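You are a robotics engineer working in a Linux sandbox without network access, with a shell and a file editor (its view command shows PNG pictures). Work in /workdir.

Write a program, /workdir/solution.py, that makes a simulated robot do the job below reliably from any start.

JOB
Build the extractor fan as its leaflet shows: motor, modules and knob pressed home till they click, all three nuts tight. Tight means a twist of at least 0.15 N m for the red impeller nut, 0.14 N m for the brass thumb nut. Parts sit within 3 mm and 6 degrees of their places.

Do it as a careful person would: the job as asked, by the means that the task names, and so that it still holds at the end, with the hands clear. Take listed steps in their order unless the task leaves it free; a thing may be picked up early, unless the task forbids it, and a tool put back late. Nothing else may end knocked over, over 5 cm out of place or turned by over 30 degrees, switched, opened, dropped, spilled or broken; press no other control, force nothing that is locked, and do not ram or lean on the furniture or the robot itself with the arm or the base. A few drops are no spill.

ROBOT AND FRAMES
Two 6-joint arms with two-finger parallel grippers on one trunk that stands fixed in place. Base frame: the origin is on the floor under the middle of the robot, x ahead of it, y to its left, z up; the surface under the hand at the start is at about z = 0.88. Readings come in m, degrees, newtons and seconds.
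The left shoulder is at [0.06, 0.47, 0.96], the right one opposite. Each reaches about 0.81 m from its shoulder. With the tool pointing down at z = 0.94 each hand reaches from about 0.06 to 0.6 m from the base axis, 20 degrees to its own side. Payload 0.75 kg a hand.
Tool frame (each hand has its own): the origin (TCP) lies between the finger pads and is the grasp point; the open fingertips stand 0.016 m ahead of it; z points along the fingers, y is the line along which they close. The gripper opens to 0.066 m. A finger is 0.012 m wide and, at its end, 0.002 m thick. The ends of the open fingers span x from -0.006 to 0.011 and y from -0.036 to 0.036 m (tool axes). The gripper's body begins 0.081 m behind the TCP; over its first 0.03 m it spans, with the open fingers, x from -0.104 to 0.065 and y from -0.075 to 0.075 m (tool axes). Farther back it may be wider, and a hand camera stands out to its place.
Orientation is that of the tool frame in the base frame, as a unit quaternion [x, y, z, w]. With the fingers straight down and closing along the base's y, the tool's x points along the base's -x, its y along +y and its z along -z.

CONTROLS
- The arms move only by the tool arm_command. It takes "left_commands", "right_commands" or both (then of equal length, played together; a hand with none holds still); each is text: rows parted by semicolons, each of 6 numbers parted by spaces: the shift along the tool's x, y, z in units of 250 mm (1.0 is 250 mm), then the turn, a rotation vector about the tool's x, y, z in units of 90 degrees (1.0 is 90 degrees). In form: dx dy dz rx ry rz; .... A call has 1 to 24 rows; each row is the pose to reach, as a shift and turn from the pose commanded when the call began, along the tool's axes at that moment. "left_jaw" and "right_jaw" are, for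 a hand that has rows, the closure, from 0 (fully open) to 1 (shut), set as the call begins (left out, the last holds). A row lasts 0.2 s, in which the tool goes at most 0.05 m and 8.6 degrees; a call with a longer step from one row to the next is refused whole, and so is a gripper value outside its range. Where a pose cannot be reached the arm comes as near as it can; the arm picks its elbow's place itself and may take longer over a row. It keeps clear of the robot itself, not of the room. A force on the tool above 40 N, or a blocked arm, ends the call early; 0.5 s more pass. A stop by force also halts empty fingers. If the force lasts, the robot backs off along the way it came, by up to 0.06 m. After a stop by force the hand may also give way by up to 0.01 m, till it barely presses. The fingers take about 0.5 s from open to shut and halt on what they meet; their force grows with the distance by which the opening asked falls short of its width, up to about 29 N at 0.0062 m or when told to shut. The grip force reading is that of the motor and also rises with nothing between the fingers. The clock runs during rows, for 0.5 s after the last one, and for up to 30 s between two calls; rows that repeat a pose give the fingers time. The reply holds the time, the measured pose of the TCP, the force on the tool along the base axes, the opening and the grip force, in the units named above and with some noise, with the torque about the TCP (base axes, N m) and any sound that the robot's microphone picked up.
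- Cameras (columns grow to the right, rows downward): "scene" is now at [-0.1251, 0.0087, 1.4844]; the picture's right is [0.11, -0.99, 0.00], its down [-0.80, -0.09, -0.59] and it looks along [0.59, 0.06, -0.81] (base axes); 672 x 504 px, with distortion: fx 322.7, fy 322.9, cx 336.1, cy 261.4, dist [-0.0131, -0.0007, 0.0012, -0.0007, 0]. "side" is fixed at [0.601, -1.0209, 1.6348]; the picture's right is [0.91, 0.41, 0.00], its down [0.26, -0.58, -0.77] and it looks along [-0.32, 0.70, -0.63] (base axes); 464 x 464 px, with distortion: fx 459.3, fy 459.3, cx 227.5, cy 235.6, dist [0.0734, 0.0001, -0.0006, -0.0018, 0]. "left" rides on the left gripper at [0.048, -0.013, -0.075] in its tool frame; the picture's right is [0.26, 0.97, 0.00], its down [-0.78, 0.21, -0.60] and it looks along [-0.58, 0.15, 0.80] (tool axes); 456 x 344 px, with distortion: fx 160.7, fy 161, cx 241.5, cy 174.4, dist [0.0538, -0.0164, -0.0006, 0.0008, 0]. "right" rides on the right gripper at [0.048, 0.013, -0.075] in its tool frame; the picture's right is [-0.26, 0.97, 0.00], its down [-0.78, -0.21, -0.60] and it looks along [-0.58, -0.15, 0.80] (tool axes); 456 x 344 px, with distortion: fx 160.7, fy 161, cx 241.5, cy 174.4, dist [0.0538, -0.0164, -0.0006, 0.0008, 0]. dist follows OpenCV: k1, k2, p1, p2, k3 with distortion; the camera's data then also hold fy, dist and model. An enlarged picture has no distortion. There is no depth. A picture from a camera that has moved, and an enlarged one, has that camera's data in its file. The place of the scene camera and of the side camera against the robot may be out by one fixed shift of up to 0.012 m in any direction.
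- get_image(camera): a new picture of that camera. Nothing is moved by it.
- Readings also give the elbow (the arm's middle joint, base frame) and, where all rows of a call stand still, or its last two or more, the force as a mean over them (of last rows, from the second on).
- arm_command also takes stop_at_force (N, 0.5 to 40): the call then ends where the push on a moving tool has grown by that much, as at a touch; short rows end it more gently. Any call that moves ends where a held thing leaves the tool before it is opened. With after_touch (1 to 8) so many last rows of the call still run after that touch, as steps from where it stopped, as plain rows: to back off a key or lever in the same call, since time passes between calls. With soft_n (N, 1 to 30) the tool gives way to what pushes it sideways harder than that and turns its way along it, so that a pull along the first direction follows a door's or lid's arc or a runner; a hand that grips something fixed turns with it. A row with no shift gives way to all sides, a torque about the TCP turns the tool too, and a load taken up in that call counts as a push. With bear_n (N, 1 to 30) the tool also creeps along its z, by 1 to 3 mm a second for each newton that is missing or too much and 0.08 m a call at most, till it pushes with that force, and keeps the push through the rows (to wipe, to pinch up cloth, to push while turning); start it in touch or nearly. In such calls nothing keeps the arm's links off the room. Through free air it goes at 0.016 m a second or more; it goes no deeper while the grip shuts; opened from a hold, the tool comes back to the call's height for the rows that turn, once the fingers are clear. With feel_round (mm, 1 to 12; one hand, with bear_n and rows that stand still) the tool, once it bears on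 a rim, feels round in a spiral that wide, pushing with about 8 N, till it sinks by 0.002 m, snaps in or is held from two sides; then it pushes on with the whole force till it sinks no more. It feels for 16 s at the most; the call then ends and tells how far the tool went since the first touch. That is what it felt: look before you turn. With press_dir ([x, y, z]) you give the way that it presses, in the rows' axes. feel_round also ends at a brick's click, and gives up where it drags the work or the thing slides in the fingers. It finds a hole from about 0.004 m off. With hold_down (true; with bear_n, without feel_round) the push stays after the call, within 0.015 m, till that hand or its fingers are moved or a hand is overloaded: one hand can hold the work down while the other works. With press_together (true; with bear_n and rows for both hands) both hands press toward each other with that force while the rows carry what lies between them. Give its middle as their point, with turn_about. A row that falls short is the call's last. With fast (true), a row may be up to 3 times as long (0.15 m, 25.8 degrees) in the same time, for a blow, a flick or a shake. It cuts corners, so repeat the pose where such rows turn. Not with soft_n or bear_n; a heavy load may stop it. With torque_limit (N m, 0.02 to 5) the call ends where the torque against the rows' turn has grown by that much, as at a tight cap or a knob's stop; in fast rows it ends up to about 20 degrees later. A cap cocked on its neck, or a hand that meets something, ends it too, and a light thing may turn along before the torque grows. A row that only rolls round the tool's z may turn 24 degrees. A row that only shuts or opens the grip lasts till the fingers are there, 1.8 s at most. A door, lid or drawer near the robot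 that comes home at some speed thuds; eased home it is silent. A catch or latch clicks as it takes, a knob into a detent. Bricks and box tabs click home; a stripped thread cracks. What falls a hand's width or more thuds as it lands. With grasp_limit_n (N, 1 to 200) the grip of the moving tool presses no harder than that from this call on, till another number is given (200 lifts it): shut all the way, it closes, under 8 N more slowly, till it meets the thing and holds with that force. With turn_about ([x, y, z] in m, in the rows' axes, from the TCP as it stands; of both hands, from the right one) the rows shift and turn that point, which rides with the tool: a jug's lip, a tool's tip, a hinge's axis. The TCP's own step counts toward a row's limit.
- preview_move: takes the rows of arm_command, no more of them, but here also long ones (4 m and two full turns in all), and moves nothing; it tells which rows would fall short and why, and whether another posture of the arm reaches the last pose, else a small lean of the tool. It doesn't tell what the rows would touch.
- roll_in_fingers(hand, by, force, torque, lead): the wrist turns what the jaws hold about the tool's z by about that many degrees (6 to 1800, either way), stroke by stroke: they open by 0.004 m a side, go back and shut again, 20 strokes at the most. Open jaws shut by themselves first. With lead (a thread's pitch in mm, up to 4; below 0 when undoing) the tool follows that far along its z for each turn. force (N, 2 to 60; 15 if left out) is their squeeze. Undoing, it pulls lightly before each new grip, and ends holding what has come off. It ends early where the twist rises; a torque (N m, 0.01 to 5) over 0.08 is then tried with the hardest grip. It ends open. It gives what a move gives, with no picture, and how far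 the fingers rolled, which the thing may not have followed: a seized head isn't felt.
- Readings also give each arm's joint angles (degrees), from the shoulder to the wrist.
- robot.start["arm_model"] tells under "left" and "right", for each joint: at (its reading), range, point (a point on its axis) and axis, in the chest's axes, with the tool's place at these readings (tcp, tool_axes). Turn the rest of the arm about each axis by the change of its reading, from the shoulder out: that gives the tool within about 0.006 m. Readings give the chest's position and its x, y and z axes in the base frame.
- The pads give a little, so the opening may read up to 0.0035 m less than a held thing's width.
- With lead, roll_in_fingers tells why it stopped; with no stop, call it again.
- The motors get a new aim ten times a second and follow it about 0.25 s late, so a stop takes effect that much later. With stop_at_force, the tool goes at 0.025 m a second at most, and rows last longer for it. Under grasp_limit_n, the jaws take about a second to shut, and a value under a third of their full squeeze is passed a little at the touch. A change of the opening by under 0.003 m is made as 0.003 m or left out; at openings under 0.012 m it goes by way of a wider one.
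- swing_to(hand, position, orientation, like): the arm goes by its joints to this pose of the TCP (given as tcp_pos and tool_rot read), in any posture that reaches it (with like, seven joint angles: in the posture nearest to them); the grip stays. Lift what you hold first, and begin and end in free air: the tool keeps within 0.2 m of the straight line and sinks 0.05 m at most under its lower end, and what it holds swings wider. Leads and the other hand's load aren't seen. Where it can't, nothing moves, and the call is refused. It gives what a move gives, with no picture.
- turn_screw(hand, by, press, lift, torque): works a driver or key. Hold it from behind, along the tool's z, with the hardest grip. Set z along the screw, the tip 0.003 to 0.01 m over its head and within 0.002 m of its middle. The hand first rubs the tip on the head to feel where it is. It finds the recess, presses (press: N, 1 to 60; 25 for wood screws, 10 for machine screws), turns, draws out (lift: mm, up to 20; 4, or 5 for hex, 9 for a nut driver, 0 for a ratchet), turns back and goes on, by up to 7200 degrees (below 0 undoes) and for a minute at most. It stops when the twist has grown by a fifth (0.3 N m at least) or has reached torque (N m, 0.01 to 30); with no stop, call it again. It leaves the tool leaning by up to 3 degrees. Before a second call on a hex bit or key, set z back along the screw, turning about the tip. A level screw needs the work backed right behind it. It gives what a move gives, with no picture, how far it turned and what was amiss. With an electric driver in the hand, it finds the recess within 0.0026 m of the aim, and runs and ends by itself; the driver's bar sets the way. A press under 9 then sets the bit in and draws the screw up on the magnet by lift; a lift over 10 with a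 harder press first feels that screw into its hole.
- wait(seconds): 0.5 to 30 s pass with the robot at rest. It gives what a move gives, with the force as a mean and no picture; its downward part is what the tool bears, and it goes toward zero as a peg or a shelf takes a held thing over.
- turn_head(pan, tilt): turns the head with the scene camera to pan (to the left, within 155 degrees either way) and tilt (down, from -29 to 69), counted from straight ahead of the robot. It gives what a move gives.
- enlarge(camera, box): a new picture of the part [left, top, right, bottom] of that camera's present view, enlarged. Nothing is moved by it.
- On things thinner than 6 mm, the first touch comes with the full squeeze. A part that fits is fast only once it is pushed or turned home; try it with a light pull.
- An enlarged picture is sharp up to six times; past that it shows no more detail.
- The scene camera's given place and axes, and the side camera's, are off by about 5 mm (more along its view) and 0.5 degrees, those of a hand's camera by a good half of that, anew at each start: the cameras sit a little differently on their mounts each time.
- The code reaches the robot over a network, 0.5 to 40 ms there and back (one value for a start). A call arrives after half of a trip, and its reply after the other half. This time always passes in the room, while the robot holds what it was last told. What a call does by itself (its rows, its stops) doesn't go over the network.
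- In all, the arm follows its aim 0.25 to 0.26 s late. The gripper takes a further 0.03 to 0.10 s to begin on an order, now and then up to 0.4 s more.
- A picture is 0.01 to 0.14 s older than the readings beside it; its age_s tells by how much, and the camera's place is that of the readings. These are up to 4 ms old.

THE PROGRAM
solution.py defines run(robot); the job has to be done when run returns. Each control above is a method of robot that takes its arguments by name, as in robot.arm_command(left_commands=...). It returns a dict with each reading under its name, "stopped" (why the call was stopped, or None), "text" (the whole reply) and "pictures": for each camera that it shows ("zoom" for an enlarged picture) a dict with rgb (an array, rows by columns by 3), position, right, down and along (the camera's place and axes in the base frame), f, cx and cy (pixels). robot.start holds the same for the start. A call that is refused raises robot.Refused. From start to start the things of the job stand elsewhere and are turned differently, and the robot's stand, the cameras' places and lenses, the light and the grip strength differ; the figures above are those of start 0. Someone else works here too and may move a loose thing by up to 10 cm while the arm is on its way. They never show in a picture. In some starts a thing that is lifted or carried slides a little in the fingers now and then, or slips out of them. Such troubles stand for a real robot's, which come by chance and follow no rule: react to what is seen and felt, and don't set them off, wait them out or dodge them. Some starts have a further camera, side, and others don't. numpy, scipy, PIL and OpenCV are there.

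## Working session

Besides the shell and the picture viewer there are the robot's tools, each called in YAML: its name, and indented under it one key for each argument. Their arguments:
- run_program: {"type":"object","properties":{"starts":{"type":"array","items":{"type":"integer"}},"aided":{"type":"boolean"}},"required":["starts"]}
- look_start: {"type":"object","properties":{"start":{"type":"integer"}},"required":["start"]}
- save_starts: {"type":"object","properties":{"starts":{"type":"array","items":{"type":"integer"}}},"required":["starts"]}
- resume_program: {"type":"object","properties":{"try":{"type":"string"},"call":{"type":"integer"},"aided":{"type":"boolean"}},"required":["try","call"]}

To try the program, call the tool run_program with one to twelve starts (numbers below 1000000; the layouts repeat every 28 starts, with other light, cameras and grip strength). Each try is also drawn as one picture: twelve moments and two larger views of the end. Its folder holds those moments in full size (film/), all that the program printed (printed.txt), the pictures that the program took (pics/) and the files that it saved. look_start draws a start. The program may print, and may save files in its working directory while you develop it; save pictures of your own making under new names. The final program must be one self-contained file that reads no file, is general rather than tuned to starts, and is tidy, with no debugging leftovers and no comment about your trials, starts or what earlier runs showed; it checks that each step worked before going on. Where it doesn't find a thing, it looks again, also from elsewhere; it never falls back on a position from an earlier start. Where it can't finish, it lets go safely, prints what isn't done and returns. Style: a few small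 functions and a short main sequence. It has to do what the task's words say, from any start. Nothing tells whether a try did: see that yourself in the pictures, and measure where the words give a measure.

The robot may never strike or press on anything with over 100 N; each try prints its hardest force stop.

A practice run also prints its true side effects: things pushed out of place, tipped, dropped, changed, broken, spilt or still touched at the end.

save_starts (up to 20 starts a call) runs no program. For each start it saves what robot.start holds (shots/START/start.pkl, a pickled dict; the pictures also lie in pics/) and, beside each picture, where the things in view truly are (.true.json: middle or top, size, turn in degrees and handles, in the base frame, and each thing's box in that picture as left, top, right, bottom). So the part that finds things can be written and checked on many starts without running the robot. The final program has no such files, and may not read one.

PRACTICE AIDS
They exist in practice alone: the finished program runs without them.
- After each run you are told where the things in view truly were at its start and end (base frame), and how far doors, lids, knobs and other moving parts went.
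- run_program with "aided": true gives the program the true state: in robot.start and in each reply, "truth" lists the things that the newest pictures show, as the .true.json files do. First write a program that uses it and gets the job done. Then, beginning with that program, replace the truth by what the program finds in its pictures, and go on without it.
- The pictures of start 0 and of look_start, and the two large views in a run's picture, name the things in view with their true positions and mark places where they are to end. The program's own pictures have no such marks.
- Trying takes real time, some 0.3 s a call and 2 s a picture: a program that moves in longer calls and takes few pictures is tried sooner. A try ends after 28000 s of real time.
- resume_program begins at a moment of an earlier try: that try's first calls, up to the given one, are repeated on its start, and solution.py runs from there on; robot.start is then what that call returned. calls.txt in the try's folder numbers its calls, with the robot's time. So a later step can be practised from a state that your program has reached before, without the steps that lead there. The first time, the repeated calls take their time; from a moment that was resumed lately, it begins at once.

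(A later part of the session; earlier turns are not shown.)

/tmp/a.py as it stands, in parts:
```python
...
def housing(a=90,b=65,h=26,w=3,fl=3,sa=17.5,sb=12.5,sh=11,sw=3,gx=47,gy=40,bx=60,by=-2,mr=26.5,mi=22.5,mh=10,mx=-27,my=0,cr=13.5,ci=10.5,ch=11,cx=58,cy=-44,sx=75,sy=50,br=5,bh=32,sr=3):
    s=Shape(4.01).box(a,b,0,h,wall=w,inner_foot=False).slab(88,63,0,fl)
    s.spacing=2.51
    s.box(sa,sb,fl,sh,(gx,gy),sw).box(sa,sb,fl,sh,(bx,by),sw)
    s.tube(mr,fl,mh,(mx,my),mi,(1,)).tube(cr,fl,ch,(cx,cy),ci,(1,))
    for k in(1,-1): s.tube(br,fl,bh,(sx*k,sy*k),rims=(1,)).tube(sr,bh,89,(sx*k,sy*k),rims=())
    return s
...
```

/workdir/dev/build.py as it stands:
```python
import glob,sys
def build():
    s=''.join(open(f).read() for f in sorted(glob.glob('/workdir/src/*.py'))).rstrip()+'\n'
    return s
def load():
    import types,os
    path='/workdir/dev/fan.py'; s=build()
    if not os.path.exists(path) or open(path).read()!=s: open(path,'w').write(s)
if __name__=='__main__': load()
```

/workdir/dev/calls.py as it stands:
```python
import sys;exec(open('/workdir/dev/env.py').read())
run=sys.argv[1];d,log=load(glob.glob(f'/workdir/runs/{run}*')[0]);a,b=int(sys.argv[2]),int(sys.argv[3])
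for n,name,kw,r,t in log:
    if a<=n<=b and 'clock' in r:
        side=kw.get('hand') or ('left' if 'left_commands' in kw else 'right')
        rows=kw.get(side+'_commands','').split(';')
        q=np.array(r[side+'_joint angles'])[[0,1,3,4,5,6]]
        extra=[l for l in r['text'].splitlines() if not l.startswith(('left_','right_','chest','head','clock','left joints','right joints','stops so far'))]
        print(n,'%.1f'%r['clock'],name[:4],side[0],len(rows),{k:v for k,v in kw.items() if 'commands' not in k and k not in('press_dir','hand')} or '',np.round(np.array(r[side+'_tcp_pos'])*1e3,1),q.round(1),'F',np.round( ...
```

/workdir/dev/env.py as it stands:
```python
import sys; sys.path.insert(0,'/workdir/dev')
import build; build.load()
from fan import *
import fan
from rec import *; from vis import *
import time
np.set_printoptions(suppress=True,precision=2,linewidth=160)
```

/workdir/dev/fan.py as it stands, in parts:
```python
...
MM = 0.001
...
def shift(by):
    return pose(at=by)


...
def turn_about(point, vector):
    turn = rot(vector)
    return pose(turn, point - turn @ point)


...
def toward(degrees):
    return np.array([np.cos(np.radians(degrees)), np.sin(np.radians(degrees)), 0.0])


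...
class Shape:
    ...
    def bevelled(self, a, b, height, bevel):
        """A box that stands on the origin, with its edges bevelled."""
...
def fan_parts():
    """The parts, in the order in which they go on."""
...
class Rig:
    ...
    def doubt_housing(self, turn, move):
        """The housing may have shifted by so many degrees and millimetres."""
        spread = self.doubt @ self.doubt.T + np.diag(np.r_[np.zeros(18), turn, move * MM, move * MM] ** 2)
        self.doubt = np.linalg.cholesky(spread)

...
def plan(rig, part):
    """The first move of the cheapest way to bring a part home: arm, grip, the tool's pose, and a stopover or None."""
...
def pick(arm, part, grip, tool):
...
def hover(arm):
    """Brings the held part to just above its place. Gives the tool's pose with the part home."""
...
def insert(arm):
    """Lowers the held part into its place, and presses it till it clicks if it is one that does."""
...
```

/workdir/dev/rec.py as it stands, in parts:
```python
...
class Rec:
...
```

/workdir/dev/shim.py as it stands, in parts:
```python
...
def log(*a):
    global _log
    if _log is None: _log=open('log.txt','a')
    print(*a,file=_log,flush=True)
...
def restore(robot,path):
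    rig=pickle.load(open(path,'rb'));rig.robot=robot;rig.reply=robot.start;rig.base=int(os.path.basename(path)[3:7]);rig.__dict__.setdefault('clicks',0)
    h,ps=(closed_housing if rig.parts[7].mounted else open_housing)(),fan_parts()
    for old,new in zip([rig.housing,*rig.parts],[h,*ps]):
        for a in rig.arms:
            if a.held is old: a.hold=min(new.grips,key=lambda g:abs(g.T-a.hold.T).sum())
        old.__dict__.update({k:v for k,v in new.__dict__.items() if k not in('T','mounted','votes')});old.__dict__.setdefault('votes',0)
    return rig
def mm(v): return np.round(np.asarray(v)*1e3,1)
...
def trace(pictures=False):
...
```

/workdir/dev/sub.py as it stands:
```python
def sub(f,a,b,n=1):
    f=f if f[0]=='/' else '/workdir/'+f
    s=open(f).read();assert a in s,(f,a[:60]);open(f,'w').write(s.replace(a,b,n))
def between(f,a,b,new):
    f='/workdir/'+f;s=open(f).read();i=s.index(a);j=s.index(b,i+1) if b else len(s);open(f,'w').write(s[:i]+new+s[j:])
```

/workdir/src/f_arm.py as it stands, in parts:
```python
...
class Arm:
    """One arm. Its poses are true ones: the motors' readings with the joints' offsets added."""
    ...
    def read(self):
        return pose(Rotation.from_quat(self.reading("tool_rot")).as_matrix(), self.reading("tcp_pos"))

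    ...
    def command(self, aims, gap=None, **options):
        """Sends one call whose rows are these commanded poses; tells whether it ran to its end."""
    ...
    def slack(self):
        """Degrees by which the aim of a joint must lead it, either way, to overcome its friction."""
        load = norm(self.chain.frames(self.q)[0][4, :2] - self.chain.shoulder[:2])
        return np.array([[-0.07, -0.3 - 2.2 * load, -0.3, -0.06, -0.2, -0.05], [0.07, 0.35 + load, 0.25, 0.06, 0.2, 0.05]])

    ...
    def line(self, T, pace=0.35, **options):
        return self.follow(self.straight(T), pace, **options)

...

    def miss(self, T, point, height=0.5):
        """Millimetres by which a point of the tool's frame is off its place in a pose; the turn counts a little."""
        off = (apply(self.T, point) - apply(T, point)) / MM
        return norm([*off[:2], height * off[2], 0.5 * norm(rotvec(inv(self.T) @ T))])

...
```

```bash
cd /workdir && grep -E 'TIP|TROU|heard' runs/025_start0/log.txt | cut -c1-150; grep look_in_hand runs/025_start0/log.txt | awk 'NR%6==1'
```

```text
TIP 5 4 50 [ 0.8 -0.7] [-2.1  2.1  7.9] [-1.9  2.   7.9] [-1.9  1.9  8. ] [-1.4  2.   7.5] [-1.   1.9  7.5] 
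TIP 5 4 130 [0.8 0.6] [-3.  -1.6  8.2] [-1.9 -0.1  7.9] [-0.6  1.3  8. ] [1.6 2.4 7.4] [4.5 4.9 2.5] IN
TIP      home [4.9 5.2 1. ]
TIP 5 4 230 [-0.8  0.6] [ 2.2 -1.6  8. ] [ 2.4 -1.5  8. ] [ 2.2 -1.3  8.1] [-3.   2.4  3.5] IN
TIP      home [-3.3  2.5  0.9]
TIP 5 4 310 [-0.8 -0.6] [3.1 1.7 8.1] [1.9 1.1 8. ] [ 0.1 -0.8  6.4] [-1.9 -2.5  6.3] [-4.5 -4.5  6.1] 
TIP 8 4 50 [ 0.7 -0.7] [-3.4  2.7  8.2] [-3.4  3.   8.2] [-3.1  2.8  8.4] [-2.5  2.6  8.3] [-1.3  2.   8. ] 
TIP 8 4 130 [0.8 0.6] [-3.3 -1.3  8. ] [-0.7  1.   8.1] [-0.5  1.2  8.1] [3.2 3.4 4.9] [5.4 5.7 4.4] 
TIP 8 4 230 [-0.7  0.7] [ 3.9 -2.8  8.5] [ 3.9 -2.6  8.6] [ 3.5 -1.8  8.6] [ 2.3 -0.4  8.2] [0.7 1.3 6.9] 
TIP 8 4 310 [-0.8 -0.6] [3.1 1.3 7.9] [1.8 0.2 7.9] [-0.2 -1.3  6. ] [-2.6 -3.2  5.6] [-4.6 -5.5  4.8] 
TIP 5 6 50 [ 0.7 -0.7] [-2.2  2.4  7.9] [-1.8  2.8  7.7] [-1.8  2.9  7.6] [-1.6  2.5  7.6] [-1.   2.3  7.4] 
TIP 5 6 130 [0.8 0.6] [-3.  -1.5  7.8] [-1.9 -0.4  7.9] [-0.5  1.1  7.7] [3.2 3.3 2. ] IN
TIP      home [4.1 3.4 1. ]
TIP 5 6 230 [-0.7  0.7] [ 2.  -1.9  7.7] [ 1.8 -1.6  7.8] [ 1.8 -1.3  7.6] [ 1.6 -0.8  7.5] [-5.2  5.5  4.3] 
TIP 5 6 310 [-0.8 -0.6] [2.5 2.2 7.5] [2.6 2.1 7.5] [2.1 2.1 7.6] [-2.5 -2.   6.3] [-5.8 -4.7  3.7] IN
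TIP      home [-7.2 -5.2  0.4]
TIP 8 6 50 [ 0.7 -0.8] [-2.2  4.1  7.9] [-2.1  4.   7.8] [-2.1  4.2  7.9] [ 2.  -0.4  6. ] [ 1.7 -0.5  4.2] 
TIP 8 6 130 [0.9 0.5] [-2.6 -0.6  7.9] [-1.1  1.4  7.7] [0.4 1.8 7.7] [4.  3.6 4.8] [7.2 6.8 3.9] IN
TIP      home [8.4 7.3 2.3]
TIP 8 6 230 [-0.7  0.7] [ 3.5 -2.9  8. ] [ 3.4 -2.6  8. ] [2.5 0.3 7.9] [2.  0.8 8.1] [-3.8  5.6  3.6] IN
TIP      home [-4.5  6.3  0.8]
TIP 8 6 310 [-0.9 -0.5] [4.3 2.4 8.1] [2.3 1.2 8.2] [2.  0.7 7.9] [-2.4 -2.9  2.8] IN
TIP      home [-3.1 -3.3  1.4]
TIP 3 5 50 [ 0.6 -0.8] [-1.8  2.2  8. ] [-1.7  2.3  8. ] [-1.7  2.1  8. ] [-1.2  2.1  7.8] [-1.   1.7  7.9] 
TIP 3 5 130 [0.9 0.5] [-3.6 -0.8  7.3] [-1.6  0.9  7.3] [-0.7  1.5  7.5] [2.4 3.2 7.5] [4.4 4.5 7.5] 
TIP 3 5 230 [-0.7  0.8] [ 2.4 -1.7  7.5] [ 2.5 -1.4  7.6] [1.6 0.9 7.8] [1.6 1.3 7.8] [-4.5  5.6  3.4] IN
TIP      home [-4.4  7.3  0.6]
TIP 3 5 310 [-0.9 -0.5] [3.6 1.2 7.8] [2.6 0.7 7.9] [1.9 0.1 7.8] [-2.2 -2.8  3.9] IN
TIP      home [-4.6 -2.   7.9]
#379 507 look_in_hand 0.50 n=195 gap 16.9 [0.  0.8 2. ] mm [0.5 0.3 0.2] deg
#414 551 look_in_hand 0.55 n=199 gap 16.9 [0.3 0.2 2.1] mm [-0.6 -0.1  0.5] deg
#456 608 look_in_hand 0.55 n=200 gap 16.9 [0.5 0.2 2.2] mm [-0.5 -0.5  0.4] deg
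#499 668 look_in_hand 0.53 n=197 gap 16.9 [0.9 0.4 2.2] mm [-0.2 -1.   0.4] deg
#541 726 look_in_hand 0.54 n=201 gap 16.9 [1.6 0.2 2.3] mm [-0.5 -2.2  0.5] deg
#584 794 look_in_hand 0.53 n=191 gap 16.9 [2.2 0.1 2.5] mm [-0.6 -3.3  0.8] deg
#624 855 look_in_hand 0.57 n=191 gap 16.9 [2.5 0.3 2.6] mm [-0.3 -3.9  0.6] deg
```

```bash
cd /workdir && python - <<'E'
import sys;sys.path.insert(0,'/workdir/dev')
from sub import *
sub('src/f_arm.py','    def miss(self','''    def glide(self, point, by):
        """Takes the load off and moves a point sideways, while friction holds the shoulder and so the height."""
        weights = np.array([0.1, 0.1, 1, 1 / MM, 1 / MM, 1 / MM])
        jacobian = self.chain.jacobian(self.q, point) * [1, 0, 1, 1, 1, 1]
        step = np.linalg.lstsq(jacobian * weights[:, None], np.r_[0, 0, 0, by] * weights, rcond=None)[0]
        start = self.q - self.offsets + self.trim + self.slack().mean(0)
        step += self.slack()[1] * np.clip(step / 0.3, -1, 1)
        aims = [self.chain.tool(start + step * share) for share in (0, 0, 0.25, 0.5, 0.75, 1)]
        self.command([between(self.aim, aims[0], 0.5), *aims])

    def miss(self''')
E
cat > solution.py <<'E'
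exec(open('/workdir/dev/env.py').read())
import shim
from shim import *
def run(robot):
    robot=Rec(robot);rig=restore(robot,glob.glob('/workdir/runs/023_start0/ck_*_fail.pkl')[0]);trace()
    p=rig.parts[4];p.T=rig.housing.T@p.home
    arm,g,tool,stop=fan.plan(rig,p);fan.pick(arm,p,g,tool)
    def rel(tool): return mm((arm.T@arm.grip-tool@arm.grip)[:3,3])
    for tilt,far in((8,7),(5,7),(8,9),(11,7)):
        for corner in(50,230,130,310):
            tool=fan.hover(arm)
            mouth=shift(p.depth*Z)@tool@arm.grip;way=mouth[:3,:3]@toward(corner)
            T=turn_about(mouth[:3,3],tilt*np.cross(Z,way))@shift(p.depth*Z)@tool
            arm.line(shift((5*Z-3.5*way)*MM)@T,0.15);out=[]
            arm.line(shift((-2*Z-3.5*way)*MM)@T,0.05);out.append(str(rel(tool)))
            arm.glide((arm.T@arm.grip)[:3,3],way*far*MM);out.append(str(rel(tool)))
            arm.line(shift((-6*Z+1.5*way)*MM)@arm.T,0.05);r=rel(tool);out.append(str(r))
            now=arm.T@arm.grip;up=shift([*(now-mouth)[:2,3],0])@tool;arm.line(up,0.15);r=rel(tool);out.append(str(r))
            log('TIP',tilt,far,corner,way[:2].round(1),' '.join(out),'IN' if r[2]<4 else '')
            arm.line(shift(14*MM*Z)@arm.T);rig.doubt_housing(1.5,3)
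E
python -c "exec(open('/workdir/dev/env.py').read());fan_parts()"
```

```text
(no output)
```

resume_program:
  try: "023_start0"
  call: 370
  aided: true

```text
start 0: the program ran to its end; ended at 787 s after 207 calls; force stops 0; side effects: xf sensor is still touched; picture: runs/026_start0/film.png
truly, at the start (base frame, m): fan housing middle [0.332, 0.02, 0.934], turned -90.0 degrees; grey duct ring middle [0.377, -0.155, 0.913], turned -90.0 degrees; black impeller middle [0.384, -0.284, 0.903], turned -90.0 degrees; fan cover middle [0.388, 0.356, 0.922], turned -144.0 degrees; fan motor middle [0.27, -0.125, 0.92], turned -90.0 degrees; red impeller nut middle [0.227, -0.271, 0.897], turned 6.0 degrees; blue timer module middle [0.387, 0.155, 0.931], turned -90.0 degrees; green humidity module middle [0.223, 0.236, 0.898], turned 152.0 degrees; yellow capacitor middle [0.425, 0.004, 0.899], turned 10.0 degrees; brass thumb nut middle [0.268, -0.197, 0.895], turned -107.0 degrees; brass thumb nut middle [0.224, -0.036, 0.895], turned 62.0 degrees; blue timer knob middle [0.303, -0.245, 0.896], turned -35.0 degrees; fan parts board middle [0.332, 0.01, 0.884], turned -90.0 degrees; tooth mug middle [0.494, 0.165, 0.928], turned 0.0 degrees; toothbrush middle [0.471, -0.035, 0.888], turned -92.0 degrees; toothbrush middle [0.504, -0.025, 0.888], turned -88.0 degrees
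truly, at the end (base frame, m): fan housing middle [0.327, -0.046, 0.934], turned -94.0 degrees; grey duct ring middle [0.329, -0.02, 0.917], turned -34.0 degrees; black impeller middle [0.328, -0.02, 0.931], turned -12.0 degrees; fan cover middle [0.39, 0.358, 0.922], turned -144.0 degrees; fan motor middle [0.329, -0.02, 0.924], turned -118.0 degrees; red impeller nut middle [0.329, -0.02, 0.953], turned -3.0 degrees; blue timer module middle [0.387, 0.156, 0.931], turned -90.0 degrees; green humidity module middle [0.364, -0.096, 0.928], turned 86.0 degrees; yellow capacitor middle [0.428, 0.005, 0.899], turned 10.0 degrees; brass thumb nut middle [0.269, -0.196, 0.895], turned -107.0 degrees; brass thumb nut middle [0.225, -0.035, 0.895], turned 62.0 degrees; blue timer knob middle [0.304, -0.244, 0.896], turned -35.0 degrees; fan parts board middle [0.333, 0.011, 0.884], turned -90.0 degrees; toothbrush middle [0.471, -0.035, 0.888], turned -92.0 degrees; toothbrush middle [0.504, -0.025, 0.888], turned -88.0 degrees; dental retainer middle [0.489, -0.2, 0.885], turned 0.0 degrees
```

```bash
cd /workdir && grep -E 'TIP|TROU|heard' runs/026_start0/log.txt | cut -c1-150; grep look_in_hand runs/026_start0/log.txt | awk 'NR%10==1'
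```

```text
TIP 8 7 50 [ 0.8 -0.7] [-2.5  1.2  8.1] [-0.3 -0.6  8. ] [ 0.4 -0.4  7.7] [ 0.8 -0.1  7.5] 
TIP 8 7 230 [-0.8  0.7] [ 3.3 -2.3  7.8] [1.4 0.5 8.1] [1.4 0.6 4.2] [1.  0.5 0.4] IN
TIP 8 7 130 [0.8 0.6] [-3.8 -0.9  8.3] [1.1 2.4 9. ] [2.4 2.9 4. ] [2.6 2.7 1.4] IN
TIP 8 7 310 [-0.8 -0.6] [1.6 3.  7.9] [-0.9 -0.5  8. ] [-0.5 -0.6  2.6] [-1.5 -0.3  0.9] IN
TIP 5 7 50 [ 0.8 -0.7] [-2.9  2.5  8. ] [ 1.  -1.7  9.1] [ 1.2 -1.5  8.6] [ 1.5 -0.9  7.9] 
TIP 5 7 230 [-0.8  0.7] [ 2.7 -2.1  7.8] [0.5 0.4 8.5] [1.1 0.6 3.9] [1.  0.6 0.7] IN
TIP 5 7 130 [0.8 0.6] [-4.4 -0.8  7.7] [-0.1  4.9  8.3] [0.7 6.1 8.2] [1.3 7.5 7.3] 
TIP 5 7 310 [-0.8 -0.6] [2.1 1.3 7.9] [-1.  -1.9  8. ] [-1.4 -2.4  3.8] [-2.5 -2.7  0.8] IN
TIP 8 9 50 [ 0.7 -0.7] [-2.2  1.2  7.7] [ 4.  -4.2 10.2] [ 4.6 -4.3  9.7] [ 5.  -3.8  7.9] 
TIP 8 9 230 [-0.7  0.7] [ 3.  -1.6  7.8] [0.4 0.6 8.3] [0.8 0.6 3.9] [0.2 0.6 0.6] IN
TIP 8 9 130 [0.8 0.6] [-3.2 -2.   8.1] [ 2.8  4.1 10.2] [3.9 5.2 9. ] [4.7 6.3 7.7] 
TIP 8 9 310 [-0.8 -0.6] [2.6 2.8 7.9] [-2.1 -1.9  8.6] [-2.4 -2.1  2.7] [-3.1 -2.3  0.7] IN
TIP 11 7 50 [ 0.7 -0.7] [-2.   2.8  8.3] [ 1.4 -0.9  8.6] [ 0.4 -0.3  3.6] [ 1.2 -0.3  1. ] IN
TIP 11 7 230 [-0.7  0.7] [ 2.4 -2.2  8.2] [ 0.4  0.4 10. ] [1.1 0.5 5.7] [0.7 0.7 0.9] IN
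TIP 11 7 130 [0.8 0.6] [-3.6 -1.9  8.5] [ 1.4  4.3 11.6] [2.1 4.6 9.7] [3.2 5.1 8. ] 
TIP 11 7 310 [-0.8 -0.6] [4.  2.7 8.6] [-0.4 -1.4 10. ] [-0.2 -1.2  7.2] [-0.1 -0.5  1. ] IN
#379 507 look_in_hand 0.51 n=196 gap 16.9 [-0.3  0.9  2.1] mm [0.8 0.6 0.3] deg
#433 580 look_in_hand 0.55 n=199 gap 16.9 [-0.3  0.4  2.2] mm [-0.1  0.4  0.6] deg
#493 664 look_in_hand 0.53 n=197 gap 16.9 [-0.1  0.4  2.2] mm [-0.2  0.2  0.5] deg
#555 750 look_in_hand 0.53 n=197 gap 16.9 [-0.1  0.3  2.3] mm [-0.3  0.1  0.5] deg
```

```bash
cd /workdir
python - <<'E'
import sys;sys.path.insert(0,'/workdir/dev')
from sub import *
sub('src/f_arm.py','start = self.q - self.offsets + self.trim + self.slack().mean(0)','start = self.q - self.offsets + [0, 0.15, 0, 0, 0, 0]')
E
cat > solution.py <<'E'
exec(open('/workdir/dev/env.py').read())
import shim
from shim import *
def run(robot):
    robot=Rec(robot);rig=restore(robot,glob.glob('/workdir/runs/023_start0/ck_*_moto.pkl')[0]);trace()
    p=rig.parts[2]
    arm,g,tool,stop=fan.plan(rig,p);fan.pick(arm,p,g,tool)
    def rel(tool): return mm((arm.T@arm.grip-tool@arm.grip)[:3,3])
    for tilt,far in((0,0),(8,5),(0,0),(12,5),(8,6)):
        for corner in(50,230,130,310):
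            tool=fan.hover(arm);out=[]
            mouth=shift(p.depth*Z)@tool@arm.grip;way=toward(corner)
            if tilt:
                T=turn_about(mouth[:3,3],-tilt*np.cross(Z,way))@shift(p.depth*Z)@tool
                arm.line(shift((5*Z-2*way)*MM)@T,0.15)
                arm.line(shift((-2*Z-2*way)*MM)@T,0.05);out.append(str(rel(tool)))
                arm.glide((arm.T@arm.grip)[:3,3],way*far*MM);out.append(str(rel(tool)))
                arm.line(shift((-5*Z+1*way)*MM)@arm.T,0.05);out.append(str(rel(tool)))
                now=arm.T@arm.grip;up=shift([*(now-mouth)[:2,3],p.depth-7*MM])@tool;arm.line(up,0.15)
            else: arm.line(shift((p.depth-7*MM)*Z)@tool,0.05)
            r=rel(tool);out.append(str(r))
            log('TIP',tilt,far,corner,way[:2].round(1),' '.join(out),'IN' if r[2]<35 else '')
            arm.line(shift(14*MM*Z)@arm.T);rig.doubt_housing(1.5,3)
E
python -c "exec(open('/workdir/dev/env.py').read());fan_parts()"
```

```text
(no output)
```

resume_program:
  try: "023_start0"
  call: 71
  aided: true

```text
start 0: the program crashed; ended at 277 s after 143 calls; force stops 0; side effects: xf wheel is still touched; picture: runs/027_start0/film.png
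truly, at the start (base frame, m): fan housing middle [0.332, 0.02, 0.934], turned -90.0 degrees; grey duct ring middle [0.377, -0.155, 0.913], turned -90.0 degrees; black impeller middle [0.384, -0.284, 0.903], turned -90.0 degrees; fan cover middle [0.388, 0.356, 0.922], turned -144.0 degrees; fan motor middle [0.27, -0.125, 0.92], turned -90.0 degrees; red impeller nut middle [0.227, -0.271, 0.897], turned 6.0 degrees; blue timer module middle [0.387, 0.155, 0.931], turned -90.0 degrees; green humidity module middle [0.223, 0.236, 0.898], turned 152.0 degrees; yellow capacitor middle [0.425, 0.004, 0.899], turned 10.0 degrees; brass thumb nut middle [0.268, -0.197, 0.895], turned -107.0 degrees; brass thumb nut middle [0.224, -0.036, 0.895], turned 62.0 degrees; blue timer knob middle [0.303, -0.245, 0.896], turned -35.0 degrees; fan parts board middle [0.332, 0.01, 0.884], turned -90.0 degrees; tooth mug middle [0.494, 0.165, 0.928], turned 0.0 degrees; toothbrush middle [0.471, -0.035, 0.888], turned -92.0 degrees; toothbrush middle [0.504, -0.025, 0.888], turned -88.0 degrees
truly, at the end (base frame, m): fan housing middle [0.321, 0.024, 0.934], turned -89.0 degrees; grey duct ring middle [0.321, 0.052, 0.917], turned -29.0 degrees; black impeller middle [0.323, 0.05, 0.997], turned 3.0 degrees; fan cover middle [0.389, 0.357, 0.922], turned -144.0 degrees; fan motor middle [0.321, 0.051, 0.924], turned -105.0 degrees; red impeller nut middle [0.227, -0.271, 0.897], turned 6.0 degrees; blue timer module middle [0.387, 0.155, 0.931], turned -90.0 degrees; green humidity module middle [0.223, 0.236, 0.898], turned 152.0 degrees; yellow capacitor middle [0.428, 0.005, 0.899], turned 10.0 degrees; brass thumb nut middle [0.268, -0.197, 0.895], turned -107.0 degrees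; brass thumb nut middle [0.224, -0.036, 0.895], turned 62.0 degrees; blue timer knob middle [0.303, -0.245, 0.896], turned -35.0 degrees; fan parts board middle [0.332, 0.01, 0.884], turned -90.0 degrees; toothbrush middle [0.471, -0.035, 0.888], turned -92.0 degrees; tooth mug middle [0.494, 0.165, 0.928], turned 0.0 degrees; toothbrush middle [0.504, -0.025, 0.888], turned -88.0 degrees
truly, parts that move: ultraviolet steriliser start button slides from 0 (shut) to 3 (open) mm: -0 at the start, -0 to -0 on the way, -0 at the end; ultrasonic cleaner start button slides from 0 (shut) to 3 (open) mm: -0 at the start, -0 to -0 on the way, -0 at the end
Traceback (most recent call last):
  File "solution.py", line 11, in run
    tool=fan.hover(arm);out=[]
  File "/workdir/dev/fan.py", line 1435, in hover
    travel(arm, arm.chain.reaching(shift((part.depth + 22 * MM) * Z) @ tool))
    ~~~~~~^^^^^^^^^^^^^^^^^^^^^^^^^^^^^^^^^^^^^^^^^^^^^^^^^^^^^^^^^^^^^^^^^^^
  File "/workdir/dev/shim.py", line 70, in g
    try: r=f(*a,**k)
           ~^^^^^^^^
  File "/workdir/dev/fan.py", line 1044, in travel
    raise Trouble(f"the {arm.side} arm was stopped on its way")
fan.Trouble: the right arm was stopped on its way
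```

```bash
cd /workdir && grep -E 'TIP|TROU|heard' runs/027_start0/log.txt | cut -c1-150; grep look_in_hand runs/027_start0/log.txt | awk 'NR%10==1'
```

```text
TIP 0 0 50 [0.6 0.8] [ 1.1  1.6 38.5] 
TIP 0 0 230 [-0.6 -0.8] [ 1.6  2.  38.4] 
TIP 0 0 130 [-0.6  0.8] [-0.1  2.6 37.7] 
TIP 0 0 310 [ 0.6 -0.8] [ 0.7  2.8 37.5] 
TIP 8 5 50 [0.6 0.8] [-1.1 -1.7 37.2] [ 0.9  3.1 38.8] [ 1.1  3.9 38.8] [ 1.3  4.3 37.7] 
TIP 8 5 230 [-0.6 -0.8] [ 2.2  2.9 38.2] [-1.1 -0.9 37. ] [-1.4 -1.  31.2] [-1.8 -1.4 27.4] IN
TIP 8 5 130 [-0.6  0.8] [ 3.6 -1.2 38.1] [ 1.3  2.6 39.9] [ 2.   3.  39.1] [ 3.2  3.5 38.8] 
TIP 8 5 310 [ 0.6 -0.8] [-0.9  1.6 38. ] [-1.2 -1.2 36.6] [-1.6 -0.7 31.8] [-2.  -0.6 30.1] IN
TIP 0 0 50 [0.6 0.8] [ 0.4  1.9 37.5] 
TIP 0 0 230 [-0.6 -0.8] [ 0.1  1.3 37.7] 
TIP 0 0 130 [-0.6  0.8] [ 0.6  1.7 38.1] 
TIP 0 0 310 [ 0.6 -0.8] [ 1.7  2.  38.4] 
TIP 12 5 50 [0.6 0.8] [-2.9 -0.5 36.3] [-13.8  -2.7  30.5] [-13.7  -2.7  30.4] [-16.8  -0.4  30.3] IN
#214 277 TROUBLE travel the right arm was stopped on its way 0.48
#82 102 look_in_hand 0.46 n=229 gap 30.9 [-0.1  0.6  0.5] mm [0.1 0.2 0. ] deg
#121 150 look_in_hand 0.46 n=232 gap 30.9 [-5.6  0.4  1.8] mm [ 0.3 14.7  0. ] deg
#179 231 look_in_hand 0.48 n=234 gap 30.9 [-7.4  0.3  2.5] mm [ 0.3 19.1  0. ] deg
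```

```bash
cd /workdir && sed -n '1,32p' runs/027_start0/log.txt | cut -c1-130; tail -4 runs/027_start0/log.txt | cut -c1-200; python dev/calls.py 027 18 24 | cut -c1-200;  python dev/calls.py 027 137 143 | cut -c1-400
```

```text
#71 88 plan impeller: right lean -24 h 22 q [ 42.   4. 116. -28.  55.  87.] stop False
#73 92 look_at r impeller 0.55 n=341 at [ 380.5 -283.6  902. ] up [-0.01  0.01  1.  ]
   settle [-0.1  2.   3.3] in 1
#75 94 look_at r impeller 0.53 n=291 at [ 380.3 -283.5  901.5] up [-0.    0.01  1.  ]
   settle [0.2 0.2 0. ] in 3
#79 100 take_hold gap 30.9
#82 102 look_in_hand 0.46 n=229 gap 30.9 [-0.1  0.6  0.5] mm [0.1 0.2 0. ] deg
#84 107 look_in_hand 0.48 n=231 gap 30.9 [-0.2  0.6  0.5] mm [0.  0.3 0. ] deg
   housing right 0.68 n=571 [-2.7  2.6 -0.1] mm [ 0.   0.  -0.6] deg
#85 107 place_seen 0.48 [ 4.5 -2.7 72.2] mm [ 1.   0.5 -0. ] deg
   settle [ 0.2 -0.  -2. ] in 3
#89 112 look_in_hand 0.46 n=231 gap 30.9 [-0.1  0.6  0.5] mm [0.1 0.3 0. ] deg
   housing right 0.69 n=558 [-0.4  0.2 -0.1] mm [ 0.1  0.  -0. ] deg
#90 112 place_seen 0.46 [ 0.2  0.3 48. ] mm [-0.1 -0.2 -0. ] deg
   settle [-0.1 -0.5  1.7] in 1
TIP 0 0 50 [0.6 0.8] [ 1.1  1.6 38.5] 
#94 120 look_in_hand 0.42 n=229 gap 30.9 [-1.   0.5  1. ] mm [-0.1  1.8  0. ] deg
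   housing right 0.69 n=538 [-0.4  0.2 -0.1] mm [ 0.  0. -0.] deg
#95 120 place_seen 0.42 [ 0.   1.2 51.6] mm [-0.4 -1.1  0. ] deg
   settle [ 0.7 -0.2 -1.2] in 1
#97 122 look_in_hand 0.45 n=229 gap 30.9 [-1.3  0.6  0.8] mm [-0.   2.7  0. ] deg
   housing right 0.69 n=543 [-0.1 -0.3  0.1] mm [ 0.  0. -0.] deg
#98 122 place_seen 0.45 [ 0.4  0.9 48.4] mm [-0.5 -0.8  0. ] deg
   settle [ 0.5 -0.2 -0.7] in 1
TIP 0 0 230 [-0.6 -0.8] [ 1.6  2.  38.4] 
#102 129 look_in_hand 0.46 n=230 gap 30.9 [-2.1  0.6  0.9] mm [0.1 4.4 0. ] deg
   housing right 0.69 n=505 [-0.1  0.3 -0.1] mm [ 0.  0. -0.] deg
#103 129 place_seen 0.46 [-0.8  1.  51.9] mm [-0.4 -0.5  0. ] deg
   settle [ 0.8 -0.3  0.3] in 1
#105 131 look_in_hand 0.46 n=230 gap 30.9 [-2.3  0.6  0.9] mm [0.2 4.8 0. ] deg
   housing right 0.68 n=503 [ 0.  -0.  -0.2] mm [0. 0. 0.] deg
#106 131 place_seen 0.46 [ 0.4  0.8 50.3] mm [-0.4 -0.2 -0. ] deg
#212   > ['right hand out of reach, approached as far as the arm can: row 11 (row 11: joint 4, 6 at its end (1 is at the ']
TIP 12 5 50 [0.6 0.8] [-2.9 -0.5 36.3] [-13.8  -2.7  30.5] [-13.7  -2.7  30.4] [-16.8  -0.4  30.3] IN
#214   > ['right hand out of reach, approached as far as the arm can: row 4 (row 4: joint 4, 6 at its end (1 is at the sh']
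#214 277 TROUBLE travel the right arm was stopped on its way 0.48
20 113.6 arm_ r 3  [334.3  50.1 995.8] [62.8 31.1 60.5 -2.1 64.   0.2] F [ 7. 15.  2.] M [-0.45  0.16 -0.03] g30.9 
21 118.2 arm_ r 20  [335.3  51.9 990.6] [62.8 30.9 62.2 -2.  61.7  0.1] F [ 2.  6. 14.] M [-0.53  0.29  0.01] g30.9 
22 119.7 arm_ r 5  [ 335.8   51.2 1003.2] [62.8 30.9 59.7 -2.1 64.4  0.1] F [ 5.  9. -3.] M [-0.37  0.21  0.01] g30.9 
137 264.4 arm_ r 15  [326.6  46.9 991.3] [ 64.4  16.8  99.4 -39.3   7.6  35.8] F [ 6. 17. -3.] M [-0.39  0.05 -0.29] g30.9 
138 268.1 arm_ r 16  [325.4  47.7 985.4] [ 64.4  17.3 100.1 -45.7   6.4  42.1] F [-1.  2.  4.] M [-0.36  0.06 -0.29] g30.9 
139 270.1 arm_ r 7  [315.1  44.4 979.7] [ 63.1  16.5 104.  -65.3  -1.6  63. ] F [4. 4. 4.] M [-0.15 -0.19 -0.43] g30.9 
140 271.8 arm_ r 6  [315.2  44.4 979.5] [ 62.9  16.5 104.  -71.4  -2.1  68.7] F [ -4. -13.   8.] M [0.05 0.08 0.34] g30.9 
141 274.5 arm_ r 18  [314.5  48.2 979.6] [  63.6   17.3   98.7 -176.1  -10.   174.6] F [ -2. -12.  -2.] M [ 0.35 -0.35  0.12] g30.9 ['right hand out of reach, approached as far as the arm can: row 11 (row 11: joint 4, 6 at its end (1 is at the shoulder); short by 0.002 m and 3.0 degrees)']
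142 275.9 arm_ r 4  [314.3  46.8 980.9] [  63.5   17.1   98.  -176.3  -12.1  174.7] F [  3.   1. -11.] M [ 0.35 -0.34  0.12] g30.9 
143 277.3 arm_ r 6  [ 319.4   45.9 1015.8] [  62.7   15.5   91.8 -175.5  -22.6  174.9] F [-4. -7. -6.] M [ 0.37 -0.22  0.04] g30.9 ['right hand out of reach, approached as far as the arm can: row 4 (row 4: joint 4, 6 at its end (1 is at the shoulder); short by 0.013 m and 7.0 degrees)']
```

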